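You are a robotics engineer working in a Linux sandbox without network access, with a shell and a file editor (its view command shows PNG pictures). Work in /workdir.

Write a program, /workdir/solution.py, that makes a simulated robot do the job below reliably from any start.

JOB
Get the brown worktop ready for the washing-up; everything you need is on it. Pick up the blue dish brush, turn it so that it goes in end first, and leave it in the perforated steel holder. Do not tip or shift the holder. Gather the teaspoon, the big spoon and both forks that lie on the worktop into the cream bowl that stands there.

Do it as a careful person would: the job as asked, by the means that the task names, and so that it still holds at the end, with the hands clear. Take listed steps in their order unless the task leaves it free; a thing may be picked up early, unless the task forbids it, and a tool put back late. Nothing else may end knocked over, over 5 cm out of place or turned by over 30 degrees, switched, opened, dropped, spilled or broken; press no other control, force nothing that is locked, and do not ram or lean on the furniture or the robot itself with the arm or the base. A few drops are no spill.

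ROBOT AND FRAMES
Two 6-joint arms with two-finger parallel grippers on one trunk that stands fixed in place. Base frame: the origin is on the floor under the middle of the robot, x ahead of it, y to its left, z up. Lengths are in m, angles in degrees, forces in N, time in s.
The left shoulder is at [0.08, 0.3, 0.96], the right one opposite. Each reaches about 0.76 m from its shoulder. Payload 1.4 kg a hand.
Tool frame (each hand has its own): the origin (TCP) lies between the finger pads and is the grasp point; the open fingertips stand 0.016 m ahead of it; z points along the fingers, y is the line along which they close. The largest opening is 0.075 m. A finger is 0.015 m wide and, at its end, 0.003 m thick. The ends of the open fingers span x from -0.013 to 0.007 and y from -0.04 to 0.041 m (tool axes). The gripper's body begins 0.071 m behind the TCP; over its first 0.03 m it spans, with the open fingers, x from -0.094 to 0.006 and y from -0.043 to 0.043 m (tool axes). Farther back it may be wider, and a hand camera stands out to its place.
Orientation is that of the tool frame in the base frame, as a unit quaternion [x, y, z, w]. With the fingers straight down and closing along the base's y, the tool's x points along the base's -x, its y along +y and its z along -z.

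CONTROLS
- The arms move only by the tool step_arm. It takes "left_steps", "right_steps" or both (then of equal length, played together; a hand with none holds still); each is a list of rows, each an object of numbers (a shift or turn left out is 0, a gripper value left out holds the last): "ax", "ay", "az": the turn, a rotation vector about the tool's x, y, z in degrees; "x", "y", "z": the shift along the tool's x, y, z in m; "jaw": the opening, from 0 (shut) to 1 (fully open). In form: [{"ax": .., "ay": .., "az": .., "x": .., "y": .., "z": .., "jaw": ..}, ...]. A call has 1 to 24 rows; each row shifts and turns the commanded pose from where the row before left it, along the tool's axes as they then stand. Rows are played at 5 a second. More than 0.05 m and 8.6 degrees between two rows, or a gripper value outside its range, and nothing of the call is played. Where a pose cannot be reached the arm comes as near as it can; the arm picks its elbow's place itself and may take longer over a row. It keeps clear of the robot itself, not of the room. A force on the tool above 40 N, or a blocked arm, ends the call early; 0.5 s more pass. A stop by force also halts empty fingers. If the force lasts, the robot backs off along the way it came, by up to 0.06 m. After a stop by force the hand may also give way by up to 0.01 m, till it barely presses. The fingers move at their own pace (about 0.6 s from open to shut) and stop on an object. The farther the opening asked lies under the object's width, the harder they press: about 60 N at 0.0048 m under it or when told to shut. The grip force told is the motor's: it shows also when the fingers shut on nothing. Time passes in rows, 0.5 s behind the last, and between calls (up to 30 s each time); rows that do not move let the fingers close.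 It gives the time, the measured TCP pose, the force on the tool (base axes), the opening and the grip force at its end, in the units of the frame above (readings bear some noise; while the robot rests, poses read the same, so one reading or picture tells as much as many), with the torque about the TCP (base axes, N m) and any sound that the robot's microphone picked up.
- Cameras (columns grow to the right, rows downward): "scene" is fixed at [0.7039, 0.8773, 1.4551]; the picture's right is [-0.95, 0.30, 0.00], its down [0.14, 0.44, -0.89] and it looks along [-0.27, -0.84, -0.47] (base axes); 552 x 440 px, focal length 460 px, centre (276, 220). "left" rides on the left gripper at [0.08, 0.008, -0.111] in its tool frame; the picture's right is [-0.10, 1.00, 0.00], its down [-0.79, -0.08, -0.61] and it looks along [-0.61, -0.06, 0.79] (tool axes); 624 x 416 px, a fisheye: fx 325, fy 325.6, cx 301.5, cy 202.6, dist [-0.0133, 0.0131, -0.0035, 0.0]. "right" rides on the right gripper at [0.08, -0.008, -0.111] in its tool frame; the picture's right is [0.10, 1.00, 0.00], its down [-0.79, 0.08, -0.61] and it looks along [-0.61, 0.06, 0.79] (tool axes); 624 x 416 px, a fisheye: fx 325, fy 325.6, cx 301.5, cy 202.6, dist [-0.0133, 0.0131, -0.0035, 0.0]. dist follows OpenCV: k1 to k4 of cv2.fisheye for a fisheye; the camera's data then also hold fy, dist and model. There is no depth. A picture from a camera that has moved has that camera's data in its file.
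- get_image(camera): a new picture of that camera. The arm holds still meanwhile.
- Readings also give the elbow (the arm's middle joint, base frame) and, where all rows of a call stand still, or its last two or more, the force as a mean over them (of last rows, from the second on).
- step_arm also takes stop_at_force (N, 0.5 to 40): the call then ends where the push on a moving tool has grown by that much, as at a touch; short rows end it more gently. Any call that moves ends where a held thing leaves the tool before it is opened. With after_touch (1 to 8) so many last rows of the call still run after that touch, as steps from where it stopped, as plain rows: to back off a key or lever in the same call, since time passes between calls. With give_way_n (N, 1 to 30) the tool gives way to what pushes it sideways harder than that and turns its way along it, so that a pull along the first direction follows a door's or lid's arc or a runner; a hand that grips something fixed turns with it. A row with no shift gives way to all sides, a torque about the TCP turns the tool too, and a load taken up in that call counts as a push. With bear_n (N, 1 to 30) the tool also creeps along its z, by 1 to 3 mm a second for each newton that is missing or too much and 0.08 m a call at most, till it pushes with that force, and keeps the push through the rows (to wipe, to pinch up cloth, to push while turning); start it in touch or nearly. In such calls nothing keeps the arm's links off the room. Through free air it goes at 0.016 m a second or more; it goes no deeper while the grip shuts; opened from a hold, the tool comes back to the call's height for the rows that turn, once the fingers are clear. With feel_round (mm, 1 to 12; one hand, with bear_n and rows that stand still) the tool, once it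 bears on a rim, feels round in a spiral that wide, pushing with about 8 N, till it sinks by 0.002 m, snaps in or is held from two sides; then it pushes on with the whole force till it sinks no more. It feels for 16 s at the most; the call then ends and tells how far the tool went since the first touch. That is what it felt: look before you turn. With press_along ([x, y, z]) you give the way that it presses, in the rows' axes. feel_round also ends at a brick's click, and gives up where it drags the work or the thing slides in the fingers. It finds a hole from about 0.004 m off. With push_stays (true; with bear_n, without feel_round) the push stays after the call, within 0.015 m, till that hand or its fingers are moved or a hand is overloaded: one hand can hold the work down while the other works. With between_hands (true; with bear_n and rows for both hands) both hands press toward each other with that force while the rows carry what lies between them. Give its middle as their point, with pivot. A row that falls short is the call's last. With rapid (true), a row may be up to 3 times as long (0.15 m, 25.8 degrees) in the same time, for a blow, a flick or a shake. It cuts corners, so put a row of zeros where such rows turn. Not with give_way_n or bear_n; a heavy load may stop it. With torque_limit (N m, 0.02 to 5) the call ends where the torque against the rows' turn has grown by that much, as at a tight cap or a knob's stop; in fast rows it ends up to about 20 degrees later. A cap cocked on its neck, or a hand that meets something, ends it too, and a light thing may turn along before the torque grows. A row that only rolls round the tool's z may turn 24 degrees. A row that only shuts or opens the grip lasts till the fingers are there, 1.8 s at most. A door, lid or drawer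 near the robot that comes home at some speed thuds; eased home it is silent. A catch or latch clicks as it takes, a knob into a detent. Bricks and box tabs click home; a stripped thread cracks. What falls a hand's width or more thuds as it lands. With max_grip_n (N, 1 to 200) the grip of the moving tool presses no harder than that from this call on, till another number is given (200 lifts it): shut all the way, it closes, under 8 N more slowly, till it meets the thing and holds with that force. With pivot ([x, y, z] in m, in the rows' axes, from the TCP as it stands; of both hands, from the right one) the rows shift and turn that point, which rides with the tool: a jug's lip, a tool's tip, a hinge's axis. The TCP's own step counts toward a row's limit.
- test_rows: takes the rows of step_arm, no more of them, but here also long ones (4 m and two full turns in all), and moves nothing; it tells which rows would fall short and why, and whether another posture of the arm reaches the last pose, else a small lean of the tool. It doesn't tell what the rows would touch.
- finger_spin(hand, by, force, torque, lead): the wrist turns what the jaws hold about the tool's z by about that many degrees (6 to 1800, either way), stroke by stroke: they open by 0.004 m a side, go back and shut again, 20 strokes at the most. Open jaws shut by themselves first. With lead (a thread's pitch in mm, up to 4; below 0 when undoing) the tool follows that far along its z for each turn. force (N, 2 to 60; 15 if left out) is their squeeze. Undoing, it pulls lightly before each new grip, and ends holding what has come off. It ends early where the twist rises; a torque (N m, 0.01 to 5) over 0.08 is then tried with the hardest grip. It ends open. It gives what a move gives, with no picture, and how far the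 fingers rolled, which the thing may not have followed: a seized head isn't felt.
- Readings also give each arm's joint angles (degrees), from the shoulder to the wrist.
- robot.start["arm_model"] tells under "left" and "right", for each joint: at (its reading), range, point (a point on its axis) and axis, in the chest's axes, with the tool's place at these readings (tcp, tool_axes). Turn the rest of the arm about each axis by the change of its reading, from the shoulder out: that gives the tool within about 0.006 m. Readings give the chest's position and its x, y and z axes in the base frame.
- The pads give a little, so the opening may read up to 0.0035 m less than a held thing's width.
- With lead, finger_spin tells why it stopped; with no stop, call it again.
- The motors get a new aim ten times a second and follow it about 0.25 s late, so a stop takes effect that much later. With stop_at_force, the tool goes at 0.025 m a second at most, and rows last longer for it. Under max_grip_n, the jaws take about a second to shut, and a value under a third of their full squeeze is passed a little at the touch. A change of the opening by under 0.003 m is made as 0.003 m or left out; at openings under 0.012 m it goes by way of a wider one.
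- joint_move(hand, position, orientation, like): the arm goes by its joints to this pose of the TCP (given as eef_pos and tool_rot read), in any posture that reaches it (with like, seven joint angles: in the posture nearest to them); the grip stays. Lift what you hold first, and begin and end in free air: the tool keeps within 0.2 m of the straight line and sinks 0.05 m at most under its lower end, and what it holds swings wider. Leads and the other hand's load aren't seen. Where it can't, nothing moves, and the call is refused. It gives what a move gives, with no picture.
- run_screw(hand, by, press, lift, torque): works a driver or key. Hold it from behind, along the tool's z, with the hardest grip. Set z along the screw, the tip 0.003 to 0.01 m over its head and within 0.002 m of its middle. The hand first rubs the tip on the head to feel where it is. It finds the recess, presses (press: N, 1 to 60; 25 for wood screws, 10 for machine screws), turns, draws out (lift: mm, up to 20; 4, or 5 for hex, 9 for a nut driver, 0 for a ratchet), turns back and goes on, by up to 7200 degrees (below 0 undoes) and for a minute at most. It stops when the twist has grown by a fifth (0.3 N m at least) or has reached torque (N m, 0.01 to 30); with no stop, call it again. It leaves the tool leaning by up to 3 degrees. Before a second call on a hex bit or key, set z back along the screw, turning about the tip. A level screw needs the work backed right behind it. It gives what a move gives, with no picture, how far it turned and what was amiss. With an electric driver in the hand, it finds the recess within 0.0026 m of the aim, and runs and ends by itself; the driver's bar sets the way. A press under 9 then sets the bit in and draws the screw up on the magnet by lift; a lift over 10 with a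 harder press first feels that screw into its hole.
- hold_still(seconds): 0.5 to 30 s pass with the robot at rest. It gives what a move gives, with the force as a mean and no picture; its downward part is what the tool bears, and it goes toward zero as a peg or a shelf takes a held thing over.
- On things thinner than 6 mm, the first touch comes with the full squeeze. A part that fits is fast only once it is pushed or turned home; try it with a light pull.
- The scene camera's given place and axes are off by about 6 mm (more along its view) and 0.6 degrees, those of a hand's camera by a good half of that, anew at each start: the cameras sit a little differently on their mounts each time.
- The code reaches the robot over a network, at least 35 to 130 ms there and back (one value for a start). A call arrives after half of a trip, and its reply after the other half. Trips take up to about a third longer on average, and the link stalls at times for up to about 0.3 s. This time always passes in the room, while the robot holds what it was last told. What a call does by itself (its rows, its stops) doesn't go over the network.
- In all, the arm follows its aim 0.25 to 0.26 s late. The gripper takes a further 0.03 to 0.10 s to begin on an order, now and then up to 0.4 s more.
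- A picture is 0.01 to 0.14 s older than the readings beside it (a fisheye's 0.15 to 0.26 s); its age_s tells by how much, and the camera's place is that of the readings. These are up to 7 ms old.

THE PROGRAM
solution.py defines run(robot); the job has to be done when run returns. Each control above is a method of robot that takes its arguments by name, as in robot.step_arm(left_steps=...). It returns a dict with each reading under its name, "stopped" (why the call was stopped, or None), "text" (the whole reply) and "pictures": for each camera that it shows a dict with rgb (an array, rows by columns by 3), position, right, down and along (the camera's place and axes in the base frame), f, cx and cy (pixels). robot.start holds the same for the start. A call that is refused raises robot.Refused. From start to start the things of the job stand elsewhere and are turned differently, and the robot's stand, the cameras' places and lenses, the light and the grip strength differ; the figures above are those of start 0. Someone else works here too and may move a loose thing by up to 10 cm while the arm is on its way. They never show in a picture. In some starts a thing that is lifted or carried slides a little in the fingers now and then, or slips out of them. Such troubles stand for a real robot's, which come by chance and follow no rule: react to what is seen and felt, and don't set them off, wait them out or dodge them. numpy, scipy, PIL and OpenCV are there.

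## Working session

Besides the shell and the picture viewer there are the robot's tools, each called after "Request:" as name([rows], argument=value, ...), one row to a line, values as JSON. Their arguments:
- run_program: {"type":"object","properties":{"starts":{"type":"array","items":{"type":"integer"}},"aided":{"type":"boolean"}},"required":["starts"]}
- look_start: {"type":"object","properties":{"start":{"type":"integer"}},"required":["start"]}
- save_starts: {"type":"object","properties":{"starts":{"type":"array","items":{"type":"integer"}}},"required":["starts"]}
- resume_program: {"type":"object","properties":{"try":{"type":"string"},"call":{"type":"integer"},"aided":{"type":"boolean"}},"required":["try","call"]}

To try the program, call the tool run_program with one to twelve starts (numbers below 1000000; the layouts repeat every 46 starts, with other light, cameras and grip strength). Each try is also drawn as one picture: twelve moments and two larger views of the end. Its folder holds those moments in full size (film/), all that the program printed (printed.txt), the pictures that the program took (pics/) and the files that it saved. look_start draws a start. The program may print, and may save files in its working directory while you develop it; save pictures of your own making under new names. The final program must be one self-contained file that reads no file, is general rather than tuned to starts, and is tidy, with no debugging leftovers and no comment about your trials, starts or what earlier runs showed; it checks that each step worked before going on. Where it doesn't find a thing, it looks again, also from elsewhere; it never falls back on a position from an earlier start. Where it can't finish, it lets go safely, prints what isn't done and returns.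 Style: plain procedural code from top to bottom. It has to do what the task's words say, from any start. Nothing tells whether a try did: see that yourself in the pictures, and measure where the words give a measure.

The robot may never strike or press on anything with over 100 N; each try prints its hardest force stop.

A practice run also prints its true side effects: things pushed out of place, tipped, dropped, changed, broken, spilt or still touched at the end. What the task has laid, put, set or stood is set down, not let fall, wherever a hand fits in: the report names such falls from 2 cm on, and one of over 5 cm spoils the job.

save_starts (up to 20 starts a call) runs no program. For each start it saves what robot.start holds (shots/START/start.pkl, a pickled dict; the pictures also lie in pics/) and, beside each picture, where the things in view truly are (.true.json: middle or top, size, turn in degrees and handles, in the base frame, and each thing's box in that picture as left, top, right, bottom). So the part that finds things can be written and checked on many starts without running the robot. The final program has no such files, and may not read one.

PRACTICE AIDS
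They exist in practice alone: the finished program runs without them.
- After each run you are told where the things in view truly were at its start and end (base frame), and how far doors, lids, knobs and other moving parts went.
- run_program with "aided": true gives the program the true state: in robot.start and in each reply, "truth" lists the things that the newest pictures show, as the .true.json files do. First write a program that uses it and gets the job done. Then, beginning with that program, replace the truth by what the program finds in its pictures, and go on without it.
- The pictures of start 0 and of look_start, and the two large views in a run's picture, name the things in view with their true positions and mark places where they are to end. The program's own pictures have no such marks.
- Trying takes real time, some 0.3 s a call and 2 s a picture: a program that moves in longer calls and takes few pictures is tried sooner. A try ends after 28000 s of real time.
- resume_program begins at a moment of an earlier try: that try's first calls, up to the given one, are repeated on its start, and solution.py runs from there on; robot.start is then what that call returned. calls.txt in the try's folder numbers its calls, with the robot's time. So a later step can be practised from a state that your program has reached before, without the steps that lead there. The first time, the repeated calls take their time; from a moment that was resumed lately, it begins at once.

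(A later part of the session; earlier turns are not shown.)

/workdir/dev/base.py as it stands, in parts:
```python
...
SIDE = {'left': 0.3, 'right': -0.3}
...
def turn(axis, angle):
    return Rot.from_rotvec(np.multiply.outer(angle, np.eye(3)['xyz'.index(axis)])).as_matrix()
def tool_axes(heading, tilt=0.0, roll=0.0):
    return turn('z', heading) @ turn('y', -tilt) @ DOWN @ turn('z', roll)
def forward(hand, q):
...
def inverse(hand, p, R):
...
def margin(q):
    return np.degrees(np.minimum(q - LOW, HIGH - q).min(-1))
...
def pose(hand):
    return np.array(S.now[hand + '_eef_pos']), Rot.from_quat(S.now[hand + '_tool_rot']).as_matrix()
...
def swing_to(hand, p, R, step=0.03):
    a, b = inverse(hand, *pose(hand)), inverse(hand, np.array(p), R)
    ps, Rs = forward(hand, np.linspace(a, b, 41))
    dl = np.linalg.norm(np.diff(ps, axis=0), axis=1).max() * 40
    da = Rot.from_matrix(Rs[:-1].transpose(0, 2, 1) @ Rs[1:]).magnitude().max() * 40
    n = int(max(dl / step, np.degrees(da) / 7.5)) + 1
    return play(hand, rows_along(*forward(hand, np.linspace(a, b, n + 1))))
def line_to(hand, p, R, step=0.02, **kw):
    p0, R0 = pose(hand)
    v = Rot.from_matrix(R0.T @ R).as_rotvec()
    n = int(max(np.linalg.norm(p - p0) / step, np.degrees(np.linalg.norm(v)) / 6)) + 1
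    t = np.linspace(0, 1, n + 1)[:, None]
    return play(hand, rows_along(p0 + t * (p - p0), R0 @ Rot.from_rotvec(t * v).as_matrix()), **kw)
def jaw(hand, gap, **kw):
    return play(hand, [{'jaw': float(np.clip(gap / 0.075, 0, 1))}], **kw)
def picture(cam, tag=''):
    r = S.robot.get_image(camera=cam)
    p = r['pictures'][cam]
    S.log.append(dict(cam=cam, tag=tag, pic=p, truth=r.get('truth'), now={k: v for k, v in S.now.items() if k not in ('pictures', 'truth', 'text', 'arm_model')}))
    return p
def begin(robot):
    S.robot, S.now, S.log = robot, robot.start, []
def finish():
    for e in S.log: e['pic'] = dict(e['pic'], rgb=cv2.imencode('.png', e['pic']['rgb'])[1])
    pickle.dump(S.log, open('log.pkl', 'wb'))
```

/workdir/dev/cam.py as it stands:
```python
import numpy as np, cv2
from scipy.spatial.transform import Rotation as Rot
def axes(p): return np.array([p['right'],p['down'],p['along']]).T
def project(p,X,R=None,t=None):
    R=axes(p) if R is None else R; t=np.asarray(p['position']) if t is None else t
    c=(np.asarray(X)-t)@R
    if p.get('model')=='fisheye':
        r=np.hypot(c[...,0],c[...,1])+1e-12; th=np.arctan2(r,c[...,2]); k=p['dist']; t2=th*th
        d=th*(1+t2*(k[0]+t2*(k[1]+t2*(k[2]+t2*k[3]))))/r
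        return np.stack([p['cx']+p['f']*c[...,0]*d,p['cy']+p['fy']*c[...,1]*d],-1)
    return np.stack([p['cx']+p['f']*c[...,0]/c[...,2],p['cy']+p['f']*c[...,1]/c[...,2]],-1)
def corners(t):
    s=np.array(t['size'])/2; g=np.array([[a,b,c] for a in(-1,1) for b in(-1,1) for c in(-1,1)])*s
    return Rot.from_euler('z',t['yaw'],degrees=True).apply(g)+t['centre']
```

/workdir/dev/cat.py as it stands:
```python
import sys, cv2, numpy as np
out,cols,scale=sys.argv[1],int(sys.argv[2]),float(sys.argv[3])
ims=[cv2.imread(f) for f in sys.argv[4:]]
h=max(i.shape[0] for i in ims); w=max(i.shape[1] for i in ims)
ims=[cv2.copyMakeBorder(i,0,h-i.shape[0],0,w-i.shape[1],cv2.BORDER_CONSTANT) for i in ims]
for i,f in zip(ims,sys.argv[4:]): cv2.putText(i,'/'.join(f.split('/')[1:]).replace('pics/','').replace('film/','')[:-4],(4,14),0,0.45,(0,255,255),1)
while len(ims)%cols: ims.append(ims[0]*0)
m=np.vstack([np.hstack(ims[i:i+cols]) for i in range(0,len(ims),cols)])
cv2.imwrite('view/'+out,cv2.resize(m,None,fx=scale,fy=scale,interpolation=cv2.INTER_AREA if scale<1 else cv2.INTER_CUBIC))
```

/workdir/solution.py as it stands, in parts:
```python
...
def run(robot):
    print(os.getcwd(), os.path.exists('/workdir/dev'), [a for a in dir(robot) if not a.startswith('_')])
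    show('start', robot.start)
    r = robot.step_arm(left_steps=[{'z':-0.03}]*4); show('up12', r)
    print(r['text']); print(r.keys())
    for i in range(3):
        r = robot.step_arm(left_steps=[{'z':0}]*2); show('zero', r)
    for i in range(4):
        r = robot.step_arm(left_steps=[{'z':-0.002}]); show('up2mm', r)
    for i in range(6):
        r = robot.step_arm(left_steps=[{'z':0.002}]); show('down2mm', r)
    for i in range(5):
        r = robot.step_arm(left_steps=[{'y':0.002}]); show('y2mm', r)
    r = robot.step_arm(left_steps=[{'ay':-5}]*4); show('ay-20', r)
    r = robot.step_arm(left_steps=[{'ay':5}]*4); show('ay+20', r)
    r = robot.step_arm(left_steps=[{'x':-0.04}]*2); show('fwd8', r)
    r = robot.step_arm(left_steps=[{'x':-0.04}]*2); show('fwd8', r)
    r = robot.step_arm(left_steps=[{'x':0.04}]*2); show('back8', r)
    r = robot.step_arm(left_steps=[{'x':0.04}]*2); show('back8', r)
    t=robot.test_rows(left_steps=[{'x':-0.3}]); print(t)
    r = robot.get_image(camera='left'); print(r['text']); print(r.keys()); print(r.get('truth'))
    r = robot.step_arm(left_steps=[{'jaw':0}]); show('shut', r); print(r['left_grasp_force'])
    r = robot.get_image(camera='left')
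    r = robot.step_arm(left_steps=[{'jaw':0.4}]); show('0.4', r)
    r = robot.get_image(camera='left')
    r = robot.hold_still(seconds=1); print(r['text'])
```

```bash
cd /workdir; cat dev/base.py > solution.py; cat >> solution.py <<'E'
def run(robot):
    begin(robot)
    rad = np.radians
    for h in SIDE:
        p, R = pose(h)
        line_to(h, p + [0, 0, 0.09], R)
        jaw(h, 0)
        swing_to(h, [0.33, SIDE[h], 1.09], tool_axes(0, rad(22)))
    picture('scene')
    for h in SIDE:
        s = np.sign(SIDE[h])
        picture(h, 'A')
        swing_to(h, [0.37, s * 0.15, 1.04], tool_axes(-s * rad(20), rad(15))); picture(h, 'B')
        for q in ([0, 5, 45, 88 - 5, 0, 90], [0, 12, 50, 83, -25, 90], [0, 12, 50, 83, 25, 90], [0, 12, 50, 83, 25, -90], [0, 12, 50, 83, -25, -90], [0, 25, 50, 83, 0, -90]):
            swing_to(h, *forward(h, rad(q))); picture(h, 'Q%s' % q)
        swing_to(h, [0.33, SIDE[h], 1.09], tool_axes(0, rad(22))); picture(h, 'A2')
    finish()
E
python3 - <<'E'
import sys; sys.path.insert(0,'dev')
from base import *
np.set_printoptions(precision=3,suppress=True,linewidth=150)
for q in ([0, 5, 45, 88 - 5, 0, 90], [0, 12, 50, 83, -25, 90], [0, 12, 50, 83, 25, 90], [0, 12, 50, 83, 25, -90], [0, 12, 50, 83, -25, -90], [0, 25, 50, 83, 0, -90]):
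    p,R=forward('left',np.radians(q)); print(p,p+R@[.08,0,-.111],R@[-.61,0,.79])
E
```

```text
[0.428 0.344 1.263] [0.347 0.424 1.338] [ 0.578 -0.61  -0.539]
[0.463 0.27  1.187] [0.424 0.389 1.242] [ 0.263 -0.887 -0.375]
[0.441 0.41  1.217] [0.364 0.436 1.327] [ 0.559 -0.219 -0.798]
[0.463 0.33  1.187] [0.424 0.211 1.242] [ 0.263  0.887 -0.375]
[0.441 0.19  1.217] [0.364 0.164 1.327] [ 0.559  0.219 -0.798]
[0.503 0.256 1.098] [0.461 0.176 1.201] [ 0.296  0.61  -0.732]
```

Request:
run_program(starts=[2,9,16], aided=true)

```text
start 2: the program ran to its end; ended at 55 s after 43 calls; force stops 0; side effects: none; picture: runs/006_start2/film.png
truly, at the start (base frame, m): dish brush middle [0.574, -0.383, 0.868], turned 172.0 degrees; cutlery holder top [0.701, -0.08, 0.852], turned 75.0 degrees; teaspoon middle [0.531, -0.172, 0.855], turned -90.0 degrees; bowl top [0.457, 0.005, 0.863], turned 180.0 degrees; spoon middle [0.52, -0.285, 0.857], turned 0.0 degrees; fork middle [0.55, 0.13, 0.859], turned 0.0 degrees; fork middle [0.584, 0.281, 0.859], turned 66.0 degrees; bowl middle [0.457, 0.005, 0.879], turned 180.0 degrees; cutlery drawer middle [0.59, 0.324, 0.564], slid to 0.0 (shut 0.0, open 0.3); salt shaker middle [0.761, 0.44, 0.892], turned -90.0 degrees; bowl middle [0.518, 0.029, 0.6], turned -90.0 degrees; bowl middle [0.518, 0.011, 0.6], turned -91.0 degrees
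truly, at the end (base frame, m): dish brush middle [0.574, -0.383, 0.868], turned 172.0 degrees; teaspoon middle [0.531, -0.172, 0.855], turned -90.0 degrees; bowl top [0.457, 0.005, 0.863], turned 180.0 degrees; spoon middle [0.52, -0.285, 0.857], turned 0.0 degrees; fork middle [0.55, 0.13, 0.859], turned 0.0 degrees; fork middle [0.584, 0.281, 0.859], turned 66.0 degrees; bowl middle [0.457, 0.005, 0.879], turned 180.0 degrees; sliding worktop middle [0.597, -0.11, 0.837], slid to 0.0 (shut 0.0, open 0.305)
truly, parts that move: cutlery drawer slides from 0 (shut) to 300 (open) mm: 0 at the start, 0 to 0 on the way, 0 at the end; sliding worktop slides from 0 (shut) to 305 (open) mm: 0 at the start, 0 to 0 on the way, 0 at the end; narrow seat headrest slides from 0 (shut) to 60 (open) mm: -0 at the start, -0 to -0 on the way, -0 at the end; passenger headrest slides from 0 (shut) to 60 (open) mm: -0 at the start, -0 to -0 on the way, -0 at the end

start 9: the program ran to its end; ended at 54 s after 43 calls; force stops 0; side effects: none; picture: runs/006_start9/film.png
truly, at the start (base frame, m): dish brush middle [0.5, -0.31, 0.868], turned 0.0 degrees; teaspoon middle [0.413, -0.129, 0.855], turned -121.0 degrees; bowl top [0.46, 0.05, 0.863], turned -90.0 degrees; spoon middle [0.51, -0.246, 0.857], turned -2.0 degrees; fork middle [0.643, 0.156, 0.859], turned 51.0 degrees; fork middle [0.53, 0.384, 0.859], turned 15.0 degrees; bowl middle [0.46, 0.05, 0.879], turned -90.0 degrees; sliding worktop middle [0.547, -0.06, 0.837], slid to 0.0 (shut 0.0, open 0.305); cutlery holder middle [0.67, -0.13, 0.922], turned -113.0 degrees; cutlery drawer middle [0.54, 0.374, 0.564], slid to 0.0 (shut 0.0, open 0.3); salt shaker middle [0.72, 0.49, 0.892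], turned -90.0 degrees
truly, at the end (base frame, m): dish brush middle [0.5, -0.31, 0.868], turned 0.0 degrees; teaspoon middle [0.413, -0.129, 0.855], turned -121.0 degrees; bowl top [0.46, 0.05, 0.863], turned -90.0 degrees; spoon middle [0.51, -0.246, 0.857], turned -2.0 degrees; fork middle [0.643, 0.156, 0.859], turned 51.0 degrees; fork middle [0.53, 0.384, 0.859], turned 15.0 degrees; bowl middle [0.46, 0.05, 0.879], turned -90.0 degrees; sliding worktop middle [0.547, -0.06, 0.837], slid to 0.0 (shut 0.0, open 0.305); cutlery holder middle [0.67, -0.13, 0.922], turned -113.0 degrees
truly, parts that move: sliding worktop slides from 0 (shut) to 305 (open) mm: 0 at the start, 0 to 0 on the way, 0 at the end; cutlery drawer slides from 0 (shut) to 300 (open) mm: 0 at the start, 0 to 0 on the way, 0 at the end; narrow seat headrest slides from 0 (shut) to 60 (open) mm: -0 at the start, -0 to -0 on the way, -0 at the end; passenger headrest slides from 0 (shut) to 60 (open) mm: -0 at the start, -0 to -0 on the way, -0 at the end

start 16: the program ran to its end; ended at 56 s after 43 calls; force stops 0; side effects: none; picture: runs/006_start16/film.png
truly, at the start (base frame, m): dish brush middle [0.561, -0.293, 0.868], turned -4.0 degrees; cutlery holder top [0.689, -0.034, 0.852], turned -104.0 degrees; teaspoon middle [0.453, -0.123, 0.855], turned -178.0 degrees; bowl top [0.47, 0.059, 0.863], turned 154.0 degrees; spoon middle [0.571, -0.196, 0.857], turned 0.0 degrees; fork middle [0.604, 0.247, 0.859], turned 4.0 degrees; fork middle [0.563, 0.382, 0.859], turned -94.0 degrees; bowl middle [0.47, 0.059, 0.879], turned 154.0 degrees; salt shaker middle [0.655, 0.54, 0.892], turned -90.0 degrees; sliding worktop middle [0.597, -0.01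, 0.837], slid to 0.0 (shut 0.0, open 0.305); cutlery drawer middle [0.59, 0.424, 0.564], slid to 0.0 (shut 0.0, open 0.3); cutlery holder middle [0.689, -0.034, 0.922], turned -104.0 degrees; bowl rack middle [0.518, 0.135, 0.552], turned -90.0 degrees
truly, at the end (base frame, m): dish brush middle [0.561, -0.293, 0.868], turned -4.0 degrees; teaspoon middle [0.453, -0.123, 0.855], turned -178.0 degrees; bowl top [0.47, 0.059, 0.863], turned 154.0 degrees; spoon middle [0.571, -0.196, 0.857], turned 0.0 degrees; fork middle [0.604, 0.247, 0.859], turned 4.0 degrees; fork middle [0.563, 0.382, 0.859], turned -94.0 degrees; bowl middle [0.47, 0.059, 0.879], turned 154.0 degrees
truly, parts that move: sliding worktop slides from 0 (shut) to 305 (open) mm: 0 at the start, 0 to 0 on the way, 0 at the end; cutlery drawer slides from 0 (shut) to 300 (open) mm: 0 at the start, 0 to 0 on the way, 0 at the end; narrow seat headrest slides from 0 (shut) to 60 (open) mm: -0 at the start, -0 to -0 on the way, -0 at the end
```

```bash
cd /workdir; python3 dev/cat.py a.png 3 1 $(ls runs/006_start9/pics/*_left.png | tail -9)
```

```text
(no output)
```

View /workdir/view/a.png

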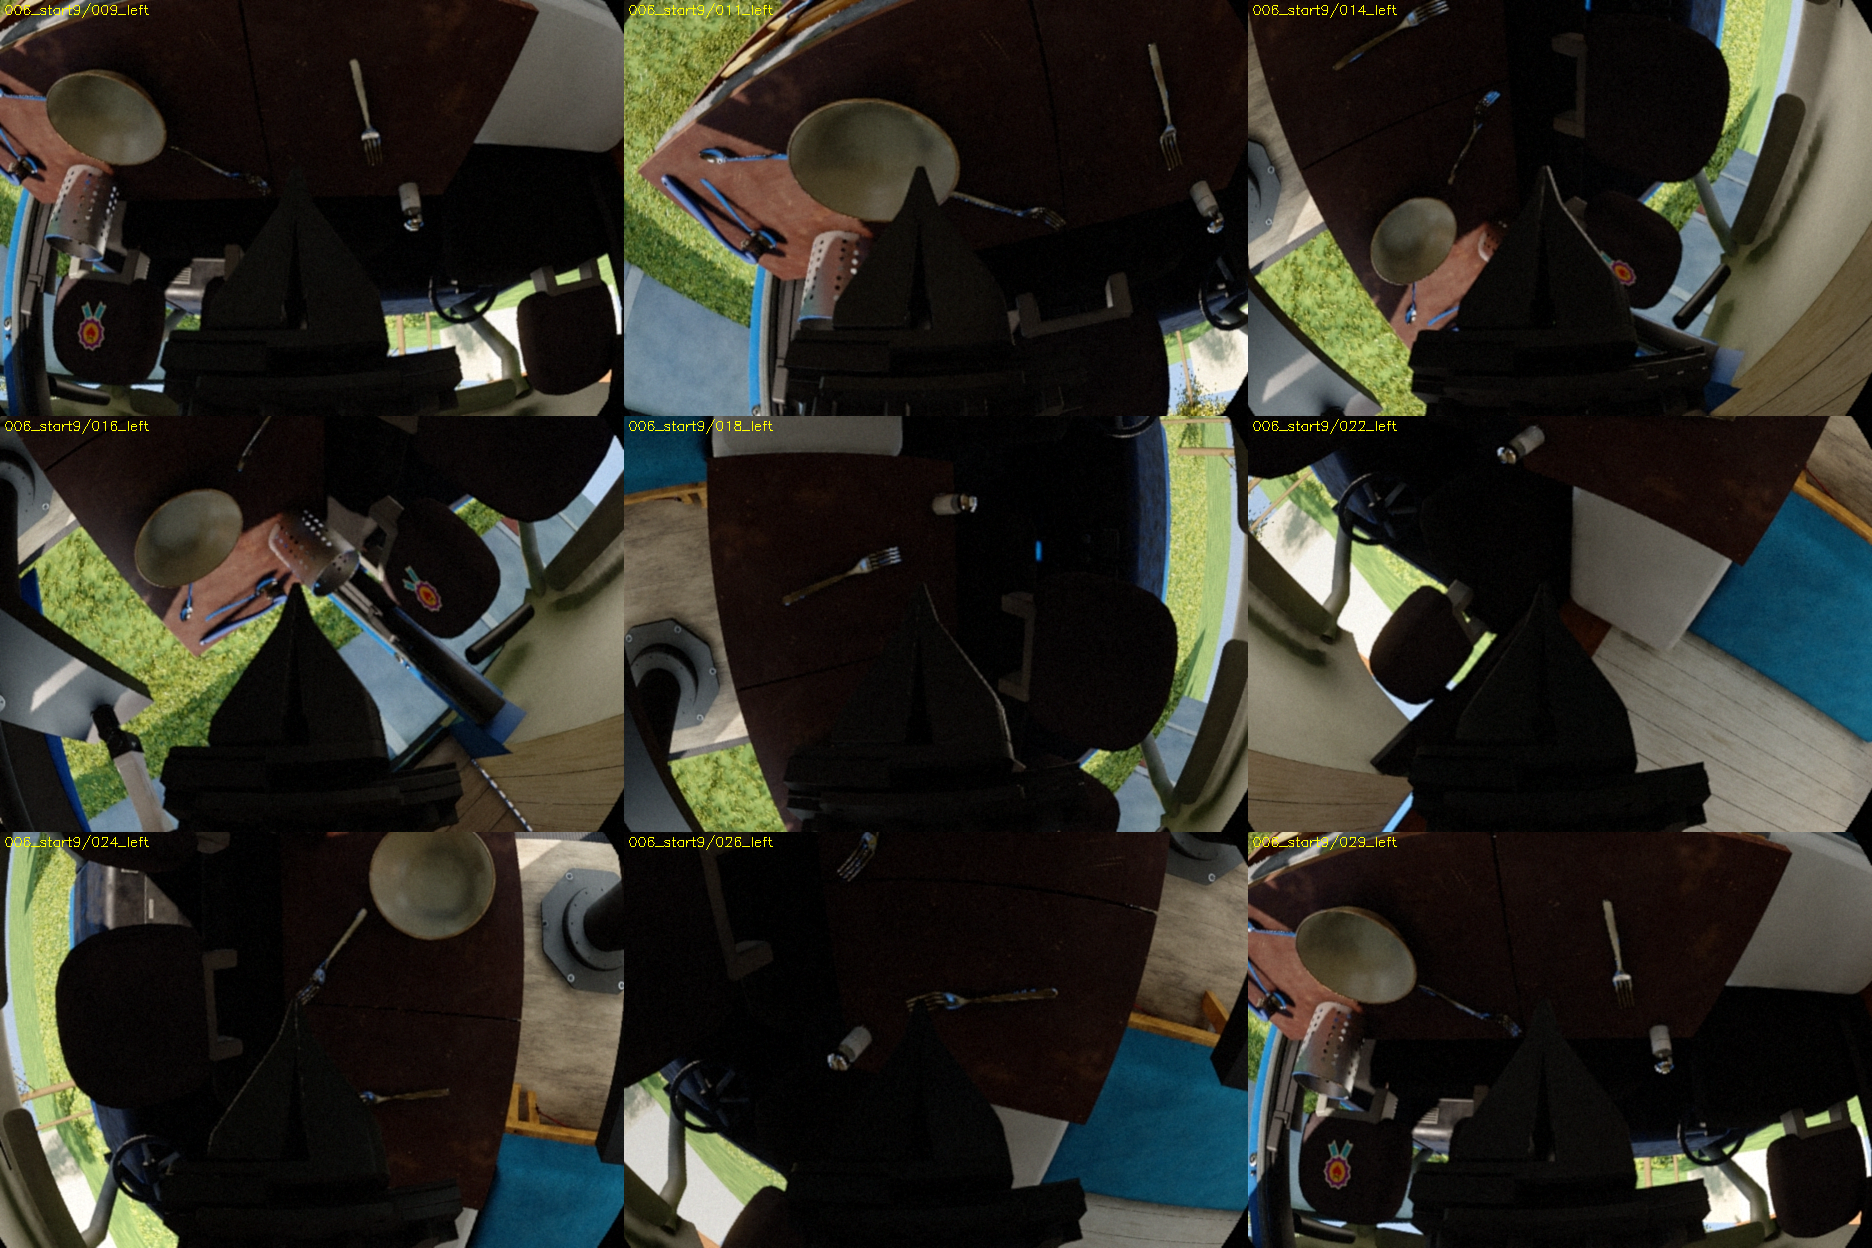

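```bash
cd /workdir; cat > dev/rect.py <<'E'
import sys; sys.path.insert(0,'/workdir/dev')
from cam import *
import pickle, json
def load(run):
    L=pickle.load(open(f'/workdir/runs/{run}/log.pkl','rb'))
    for e in L: e['pic']['rgb']=cv2.imdecode(e['pic']['rgb'],1)
    return L
def truth_of(s):
    th={}
    for c in ['scene','left','right']:
        for t in json.load(open(f'/workdir/shots/{s%46}/pics/000_{c}.true.json'))['things']:
            if t['name']=='cutlery holder' and 'top' in t: t=dict(name=t['name'],centre=[*t['top'][:2],0.922],size=[.118,.118,.148],yaw=t['yaw'],tilt=0)
            if 'size' in t and 'centre' in t and t['centre'][2]>0.8: th[(t['name'],tuple(t['centre']))]=t
    return list(th.values())
def rectify(p,R=None,t=None,z=0.853,res=0.002,x0=0.3,x1=0.85,y0=-0.6,y1=0.65):
    X,Y=np.meshgrid(np.arange(x1,x0,-res),np.arange(y1,y0,-res),indexing='ij')
    u=project(p,np.stack([X,Y,z+0*X],-1),R,t).astype(np.float32)
    return cv2.remap(p['rgb'],u[...,0],u[...,1],cv2.INTER_LINEAR)
def gamma(im): return (255*(im/255.)**0.6).astype(np.uint8)
if __name__=='__main__':
    run=sys.argv[1]; L=load(run); th=truth_of(int(run.split('start')[1])); ims=[]
    for i in map(int,sys.argv[2:]):
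        e=L[i]; im=gamma(rectify(e['pic']))
        for t in th:
            c=corners(t)[[0,2,6,4]]; u=np.c_[(0.65-c[:,1])/.002,(0.85-c[:,0])/.002]
            cv2.polylines(im,[np.int32(u)],True,(0,255,0),1)
        cv2.putText(im,f"{i} {e['cam']} {e['tag']}",(4,14),0,0.5,(255,255,0),1); ims.append(im)
    while len(ims)%3: ims.append(ims[0]*0)
    cv2.imwrite('/workdir/view/a.png',np.vstack([np.hstack(ims[i:i+3]) for i in range(0,len(ims),3)])[...,::-1])
E
python3 dev/rect.py 006_start2 0 1 2 3 5 7 8 9 10 11 12 14 16 17 18
```

```text
(no output)
```

View /workdir/view/a.png

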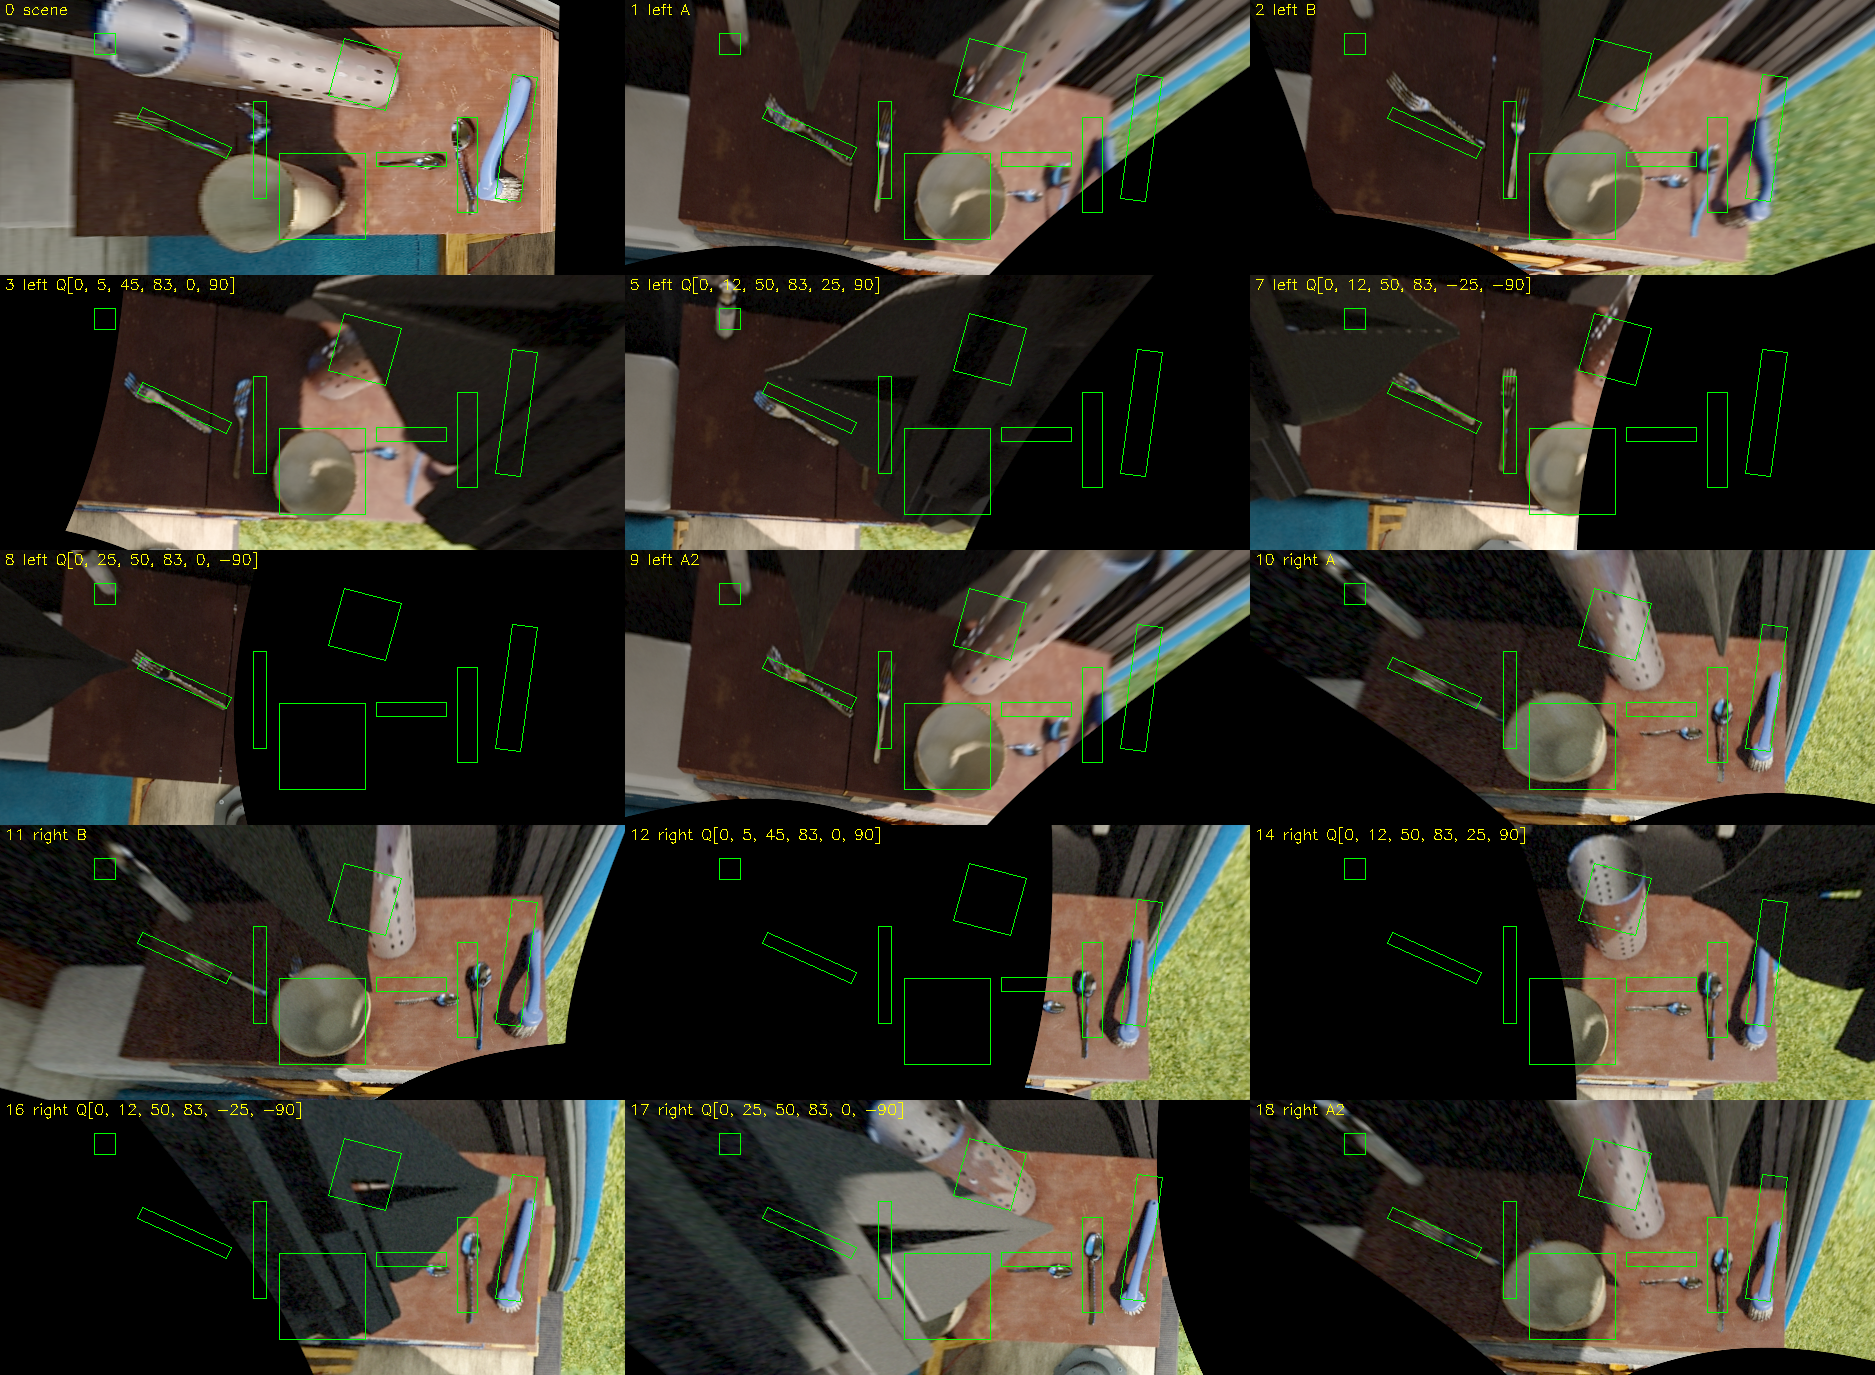

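```bash
cd /workdir; cat > dev/ba.py <<'E'
import sys; sys.path.insert(0,'/workdir/dev')
from rect import *
from scipy.optimize import least_squares
import itertools, time
np.set_printoptions(precision=1,suppress=True,linewidth=170)
def rays(p,uv):
    if p.get('model')=='fisheye':
        m=np.c_[(uv[:,0]-p['cx'])/p['f'],(uv[:,1]-p['cy'])/p['fy']]; d=np.hypot(*m.T)+1e-12; th=d.copy(); k=p['dist']
        for _ in range(6): t2=th*th; th=d/(1+t2*(k[0]+t2*(k[1]+t2*(k[2]+t2*k[3]))))
        return np.c_[m*(np.sin(th)/d)[:,None],np.cos(th)]
    v=np.c_[(uv[:,0]-p['cx'])/p['f'],(uv[:,1]-p['cy'])/p['f'],np.ones(len(uv))]
    return v/np.linalg.norm(v,axis=1)[:,None]
sift=cv2.SIFT_create(1500,contrastThreshold=0.015)
def feats(p):
    g=cv2.cvtColor(gamma(p['rgb']),cv2.COLOR_RGB2GRAY); m=np.full(g.shape,255,np.uint8)
    if p.get('model')=='fisheye': cv2.fillPoly(m,[np.int32([[300,140],[405,280],[485,330],[485,416],[140,416],[140,300],[200,280]])],0)
    k,d=sift.detectAndCompute(g,m); d=np.sqrt(d/(d.sum(1)[:,None]+1e-9))
    return rays(p,np.array([x.pt for x in k])),d
def epi(a,b,t):
    t=t/np.linalg.norm(t,axis=-1,keepdims=True); n1=np.cross(t,a); n2=np.cross(t,b)
    return (n1*b).sum(-1)/np.sqrt((n1*n1).sum(-1)+(n2*n2).sum(-1)+1e-6)
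def matches(P):
    F=[feats(p) for p in P]; M=[]
    for i,j in itertools.combinations(range(len(P)),2):
        t=P[j]['position']-P[i]['position']
        if np.linalg.norm(t)<0.03: continue
        s=F[i][1]@F[j][1].T; b=s.argmax(1); top=np.partition(s,-2,1)[:,-2:]
        ok=(np.sqrt(2-2*top[:,1]+1e-6)<0.8*np.sqrt(2-2*top[:,0]+1e-6))&(s.argmax(0)[b]==np.arange(len(b)))
        A,B=F[i][0][ok],F[j][0][b[ok]]
        g=np.abs(epi(A@axes(P[i]).T,B@axes(P[j]).T,t))<0.12
        if g.sum()>=10: M+= [(i,j,a,b) for a,b in zip(A[g],B[g])]
    return [np.array(x) for x in zip(*M)]
def solve(P,M,sr=0.06,st=0.008):
    I,J,A,B=M; n=len(P); R0=np.array([axes(p) for p in P]); T0=np.array([p['position'] for p in P])
    w=np.array([[1/0.007]*3+[1/0.005]*3 if 'fy' not in p else [1/sr]*3+[1/st]*3 for p in P])
    def poses(x):
        x=x.reshape(n,6); return Rot.from_rotvec(x[:,:3]).as_matrix()@R0,T0+x[:,3:]
    def e(x):
        R,T=poses(x); return epi(np.einsum('nij,nj->ni',R[I],A),np.einsum('nij,nj->ni',R[J],B),T[J]-T[I])
    x=np.zeros(6*n)
    for sc in [.05,.03,.02,.01,.01,.005,.005,.003,.003,.002,.002,.002,.002]:
        r=e(x); Jm=np.stack([(e(x+1e-6*d)-r)/1e-6 for d in np.eye(6*n)],1); W=1/(sc**2*(1+(r/sc)**2)**2)
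        H=Jm.T@(Jm*W[:,None])+np.diag(w.ravel()**2); x=x-np.linalg.solve(H,Jm.T@(W*r)+w.ravel()**2*x)
    return x.reshape(n,6),e(x),*poses(x)
if __name__=='__main__':
    run=sys.argv[1]; L=load(run); P=[e['pic'] for e in L]; t=time.time(); M=matches(P); print(len(M[0]),time.time()-t)
    x,r,R,T=solve(P,M); print(time.time()-t,(np.abs(r)<.003).mean())
    for i,e in enumerate(L):
        n=((np.abs(r)<.003)&((M[0]==i)|(M[1]==i))).sum()
        if e['cam']=='scene': print(i,n,np.degrees(x[i,:3]),x[i,3:]*1e3); continue
        Rt=Rot.from_quat(e['now'][e['cam']+'_tool_rot']).as_matrix(); tcp=np.array(e['now'][e['cam']+'_eef_pos'])
        dt=T[i]+Rot.from_rotvec(x[i,:3]).apply(tcp-e['pic']['position'])-tcp
        print(f"{i:2d} {e['tag']:28s}{n:4d} rot base",np.degrees(x[i,:3]),'tool',np.degrees(Rt.T@x[i,:3]),'dcam',x[i,3:]*1e3,'dtcp',dt*1e3)
    pickle.dump((R,T),open(f'/workdir/runs/{run}/ba.pkl','wb'))
E
python3 dev/ba.py 006_start2; python3 dev/ba.py 006_start16
```

```text
2138 2.2378273010253906
2.8234097957611084 0.6043030869971936
0 4 [0.1 0.  0. ] [-0.1  0.1  1.3]
 1 A                            195 rot base [-1.6  1.7  4.1] tool [-0.   1.7 -4.4] dcam [ 3.5 -3.7  6.9] dtcp [1.7 2.5 3.7]
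 2 B                            161 rot base [-0.8  2.9  4.9] tool [ 0.5  2.4 -5.2] dcam [-5.   3.2  1. ] dtcp [-6.  10.1 -3.2]
 3 Q[0, 5, 45, 83, 0, 90]       124 rot base [-3.2  2.8  1.8] tool [ 2.8 -0.9 -3.6] dcam [ 4.2 -3.9 -6.8] dtcp [ 2.8 -6.1 -5.9]
 4 Q[0, 12, 50, 83, -25, 90]    115 rot base [-1.8  4.3  2.1] tool [ 2.7 -0.2 -4.3] dcam [-3.2 -0.2 -4. ] dtcp [-3.2 -0.8 -2.8]
 5 Q[0, 12, 50, 83, 25, 90]     164 rot base [-2.5 -0.2  1.9] tool [ 1.  -1.  -2.8] dcam [-0.5 -3.4 -4.9] dtcp [ 0.9 -6.1 -3.4]
 6 Q[0, 12, 50, 83, 25, -90]    139 rot base [-1.8 -0.3  1.9] tool [-0.9  0.4 -2.5] dcam [2.3 5.6 1.7] dtcp [-1.6  5.4 -1.9]
 7 Q[0, 12, 50, 83, -25, -90]   212 rot base [-1.4  4.4  3.2] tool [-2.6 -0.7 -5. ] dcam [10.3  5.5  5.6] dtcp [ 0.4  7.3 -1.2]
 8 Q[0, 25, 50, 83, 0, -90]     161 rot base [-1.6  2.1  4.2] tool [-2.1 -0.2 -4.5] dcam [8.8 8.6 1.9] dtcp [-0.8  9.3 -2. ]
 9 A2                           183 rot base [-1.8  1.5  5. ] tool [-0.1  1.5 -5.3] dcam [ 2.5 -5.7  5.3] dtcp [0.9 1.7 2.5]
10 A                             37 rot base [ 0.4 -2.5  0.9] tool [-0.7 -2.6 -0.7] dcam [0. 2. 0.] dtcp [2.9 4.4 5.4]
11 B                            164 rot base [ 3.5 -1.9  0.9] tool [-2.8 -3.  -0.3] dcam [-2.9  8.7 -4.9] dtcp [-0.8 15.5  1.1]
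12 Q[0, 5, 45, 83, 0, 90]       140 rot base [-0.5 -2.8  0.9] tool [-2.8  0.3 -1. ] dcam [ 0.5 -5.6  4.8] dtcp [ 4.9 -4.9 10. ]
13 Q[0, 12, 50, 83, -25, 90]     60 rot base [ 0.2 -1.5  1.2] tool [-1.7  0.8 -0.2] dcam [-0.5 -6.7  2.7] dtcp [ 3.4 -5.5  3.6]
14 Q[0, 12, 50, 83, 25, 90]     170 rot base [-0.6 -4.2  0.3] tool [-3.6 -0.3 -2.2] dcam [-7.5 -0.6 -1.7] dtcp [ 0.1 -1.3  4.8]
15 Q[0, 12, 50, 83, 25, -90]     77 rot base [-0.4 -3.9  0.2] tool [ 3.4  0.2 -2. ] dcam [-2.5  0.3  4.1] dtcp [ 1.1 -0.1  5.5]
16 Q[0, 12, 50, 83, -25, -90]   222 rot base [ 0.3 -1.9  0.8] tool [ 1.9 -0.7  0.4] dcam [-7.  -2.  -4.7] dtcp [-3.7 -0.4 -2.2]
17 Q[0, 25, 50, 83, 0, -90]     211 rot base [ 0.1 -2.8  0.9] tool [ 2.8 -0.5 -0.8] dcam [-3.3 -2.6 -7.9] dtcp [ 0.6 -1.7 -5.8]
18 A2                            45 rot base [ 0.6 -2.6  1.2] tool [-1.  -2.6 -0.9] dcam [ 0.4  0.2 -2.6] dtcp [3.5 3.3 2.8]
1836 2.2255051136016846
2.744265079498291 0.6546840958605664
0 7 [-0.1 -0.  -0. ] [ 0.1 -0.1  0.4]
 1 A                            139 rot base [ 1.5 -1.5 -2.1] tool [-0.6 -1.5  2.5] dcam [-0.9  1.6 -4.9] dtcp [ 0.5 -0.9 -2.1]
 2 B                            187 rot base [ 0.6 -2.3 -2.1] tool [-0.7 -1.9  2.4] dcam [ 3.7  1.5 -3.6] dtcp [ 5.4 -1.3 -0.2]
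 3 Q[0, 5, 45, 83, 0, 90]       211 rot base [ 2.6 -0.4 -0.4] tool [-0.4  1.6  2.2] dcam [-2.8 -2.4  3.7] dtcp [-2.7  1.   0.6]
 4 Q[0, 12, 50, 83, -25, 90]    188 rot base [ 2.5 -2.2 -0.9] tool [-1.1  1.6  2.9] dcam [ 0.7 -0.2  5.6] dtcp [1.4 2.1 1.6]
 5 Q[0, 12, 50, 83, 25, 90]     115 rot base [ 1.6  1.  -0.8] tool [0.2 0.8 1.8] dcam [-0.4 -2.3  1.2] dtcp [-2.8 -0.1 -0.7]
 6 Q[0, 12, 50, 83, 25, -90]     74 rot base [ 2.4 -0.  -1.2] tool [ 1.1 -1.3  2.1] dcam [-6.6 -1.1 -6.6] dtcp [-3.9 -0.1 -1.6]
 7 Q[0, 12, 50, 83, -25, -90]   251 rot base [ 2.5 -3.1 -0.2] tool [ 2.1 -2.   2.7] dcam [ -5.2  -2.5 -10.3] dtcp [ 0.4  1.8 -4.5]
 8 Q[0, 25, 50, 83, 0, -90]     149 rot base [ 2.  -2.3 -1.5] tool [ 2.3 -1.3  2.2] dcam [-8.9 -0.5 -5.5] dtcp [-3.   1.4 -0.5]
 9 A2                           136 rot base [ 1.4 -1.3 -1.7] tool [-0.6 -1.3  2.1] dcam [-0.6  1.2 -3.2] dtcp [ 0.7 -0.6 -0.8]
10 A                             21 rot base [ 1.   0.8 -1.9] tool [-0.2  0.8  2.1] dcam [-4.9 -4.5  7.9] dtcp [-5.7 -7.   6.4]
11 B                             69 rot base [-0.4  1.4 -2.8] tool [0.7 1.5 2.7] dcam [-4.6 -0.9  5.1] dtcp [-4.7 -6.3  2.4]
12 Q[0, 5, 45, 83, 0, 90]        29 rot base [ 2.6  1.  -0.8] tool [1.  1.2 2.4] dcam [1.8 4.2 0. ] dtcp [-0.6  6.3 -5.1]
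13 Q[0, 12, 50, 83, -25, 90]     25 rot base [ 2.7 -0.8 -1. ] tool [0.2 1.6 2.5] dcam [ 1.9  4.8 -1.2] dtcp [ 0.7  6.6 -6. ]
14 Q[0, 12, 50, 83, 25, 90]     190 rot base [ 2.3  3.6 -1.7] tool [2.2 0.9 3.9] dcam [ 9.2  1.  12.3] dtcp [1.5 3.  6.3]
15 Q[0, 12, 50, 83, 25, -90]    219 rot base [ 1.5  4.1 -2. ] tool [-2.7 -0.1  4. ] dcam [ 1.4 -2.2 -1. ] dtcp [ 1.2 -1.8 -0.1]
16 Q[0, 12, 50, 83, -25, -90]   147 rot base [ 2.1  0.4 -2. ] tool [-1.5 -0.6  2.5] dcam [2.3 0.2 1.2] dtcp [2.6 2.  1.7]
17 Q[0, 25, 50, 83, 0, -90]     215 rot base [ 1.5  2.2 -2.7] tool [-2.3 -0.3  3.1] dcam [ 3.9 -4.2  2.2] dtcp [ 3.5 -3.2  2.8]
18 A2                            32 rot base [ 1.1  1.1 -1.4] tool [-0.5  1.1  1.7] dcam [ 9.9  6.4 -3.8] dtcp [ 8.6  5.  -5.8]
```

```bash
cd /workdir; cat dev/base.py > solution.py; cat >> solution.py <<'E'
def run(robot):
    begin(robot)
    rad = np.radians
    rng = np.random.default_rng(5)
    for h in SIDE:
        p, R = pose(h)
        line_to(h, p + [0, 0, 0.09], R)
        jaw(h, 0)
        swing_to(h, [0.33, SIDE[h], 1.09], tool_axes(0, rad(22)))
    picture('scene')
    for h in SIDE:
        s = np.sign(SIDE[h])
        picture(h, 'A')
        todo = []
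        while len(todo) < 34:
            low = len(todo) % 2
            p = np.array([rng.uniform(.3, .66), s * rng.uniform(0.02, .5), rng.uniform(.93, 1.0) if low else rng.uniform(1.04, 1.2)])
            R = tool_axes(np.arctan2(p[1] - SIDE[h], p[0] - .06), rad(rng.uniform(-5, 40))) @ turn('x', rad(rng.uniform(-25, 25))) @ turn('z', rad(rng.uniform(-110, 110)))
            q = inverse(h, p, R)
            if margin(q) < 3: continue
            if low and (p[0] > .5 and -.42 < p[1] < .12 or abs(p[1]) < .2 and p[2] < .96 or p[0] > .52 and p[1] > .2 and p[2] < .98): continue
            if p[0] > .55 and p[1] < .12 and p[2] < 1.08: continue
            todo.append(q)
        todo.sort(key=lambda q: q[5])
        for q in todo:
            p, R = forward(h, q)
            c = pose(h)[0]
            if c[2] < 1.02:
                qq = inverse(h, *pose(h)); qq[1] -= rad(15); swing_to(h, *forward(h, qq))
            if p[2] < 1.02:
                qq = q.copy(); qq[1] -= rad(15); swing_to(h, *forward(h, qq))
            swing_to(h, p, R); picture(h, 'Q%s' % np.degrees(q).round().astype(int))
        qq = inverse(h, *pose(h)); qq[1] -= rad(15); swing_to(h, *forward(h, qq))
        swing_to(h, [0.33, SIDE[h], 1.09], tool_axes(0, rad(22))); picture(h, 'A2')
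    finish()
E
```

```text
(no output)
```

Request:
run_program(starts=[7,20], aided=true)

```text
start 7: the program ran to its end; ended at 281 s after 219 calls; force stops 0; side effects: none; picture: runs/007_start7/film.png
truly, at the start (base frame, m): dish brush middle [0.631, -0.415, 0.868], turned 174.0 degrees; cutlery holder top [0.694, -0.25, 0.852], turned -82.0 degrees; teaspoon middle [0.416, -0.24, 0.855], turned -140.0 degrees; bowl top [0.507, -0.073, 0.863], turned -91.0 degrees; spoon middle [0.47, -0.335, 0.857], turned 0.0 degrees; fork middle [0.572, 0.058, 0.859], turned -7.0 degrees; fork middle [0.606, 0.28, 0.859], turned 75.0 degrees; salt shaker middle [0.693, 0.39, 0.892], turned -90.0 degrees; cutlery drawer middle [0.54, 0.274, 0.564], slid to 0.0 (shut 0.0, open 0.3); bowl middle [0.507, -0.073, 0.879], turned -91.0 degrees; bowl middle [0.468, -0.021, 0.6], turned -90.0 degrees
truly, at the end (base frame, m): dish brush middle [0.631, -0.415, 0.868], turned 174.0 degrees; cutlery holder top [0.694, -0.25, 0.852], turned -82.0 degrees; teaspoon middle [0.416, -0.24, 0.855], turned -140.0 degrees; bowl top [0.507, -0.073, 0.863], turned -91.0 degrees; spoon middle [0.47, -0.335, 0.857], turned 0.0 degrees; fork middle [0.572, 0.058, 0.859], turned -7.0 degrees; fork middle [0.606, 0.28, 0.859], turned 75.0 degrees; bowl middle [0.507, -0.073, 0.879], turned -91.0 degrees; sliding worktop middle [0.547, -0.16, 0.837], slid to 0.0 (shut 0.0, open 0.305); cutlery holder middle [0.694, -0.25, 0.922], turned -82.0 degrees; salt shaker middle [0.693, 0.39, 0.892], turned -90.0 degrees
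truly, parts that move: cutlery drawer slides from 0 (shut) to 300 (open) mm: 0 at the start, 0 to 0 on the way, 0 at the end; sliding worktop slides from 0 (shut) to 305 (open) mm: 0 at the start, 0 to 0 on the way, 0 at the end; narrow seat headrest slides from 0 (shut) to 60 (open) mm: -0 at the start, -0 to -0 on the way, -0 at the end; cool box lid turns from 0 (shut) to 93 (open) degrees: -0 at the start, -0 to -0 on the way, -0 at the end; passenger headrest slides from 0 (shut) to 60 (open) mm: -0 at the start, -0 to -0 on the way, -0 at the end

start 20: the program ran to its end; ended at 269 s after 219 calls; force stops 0; side effects: none; picture: runs/007_start20/film.png
truly, at the start (base frame, m): dish brush middle [0.53, -0.451, 0.868], turned -1.0 degrees; cutlery holder top [0.666, -0.255, 0.852], turned -20.0 degrees; teaspoon middle [0.404, -0.267, 0.855], turned -137.0 degrees; bowl top [0.487, -0.049, 0.863], turned -14.0 degrees; spoon middle [0.415, -0.366, 0.857], turned 5.0 degrees; fork middle [0.5, 0.08, 0.859], turned 0.0 degrees; fork middle [0.558, 0.335, 0.859], turned -42.0 degrees; salt shaker middle [0.695, 0.39, 0.892], turned -90.0 degrees; cutlery drawer middle [0.54, 0.274, 0.564], slid to 0.0 (shut 0.0, open 0.3); bowl middle [0.487, -0.049, 0.879], turned -14.0 degrees; bowl middle [0.468, -0.021, 0.6], turned -90.0 degrees
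truly, at the end (base frame, m): dish brush middle [0.53, -0.451, 0.868], turned -1.0 degrees; cutlery holder top [0.666, -0.255, 0.852], turned -20.0 degrees; teaspoon middle [0.404, -0.267, 0.855], turned -137.0 degrees; bowl top [0.487, -0.049, 0.863], turned -14.0 degrees; spoon middle [0.415, -0.366, 0.857], turned 5.0 degrees; fork middle [0.5, 0.08, 0.859], turned 0.0 degrees; fork middle [0.558, 0.335, 0.859], turned -42.0 degrees; sliding worktop middle [0.547, -0.16, 0.837], slid to 0.0 (shut 0.0, open 0.305); bowl middle [0.487, -0.049, 0.879], turned -14.0 degrees; cutlery holder middle [0.666, -0.255, 0.922], turned -20.0 degrees; salt shaker middle [0.695, 0.39, 0.892], turned -90.0 degrees
truly, parts that move: cutlery drawer slides from 0 (shut) to 300 (open) mm: 0 at the start, 0 to 0 on the way, 0 at the end; sliding worktop slides from 0 (shut) to 305 (open) mm: 0 at the start, 0 to 0 on the way, 0 at the end; narrow seat headrest slides from 0 (shut) to 60 (open) mm: -0 at the start, -0 to -0 on the way, -0 at the end; cool box lid turns from 0 (shut) to 93 (open) degrees: -0 at the start, -0 to -0 on the way, -0 at the end; passenger headrest slides from 0 (shut) to 60 (open) mm: -0 at the start, -0 to -0 on the way, -0 at the end; plate drawer slides from 0 (shut) to 300 (open) mm: 0 at the start, 0 to 0 on the way, 0 at the end
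```

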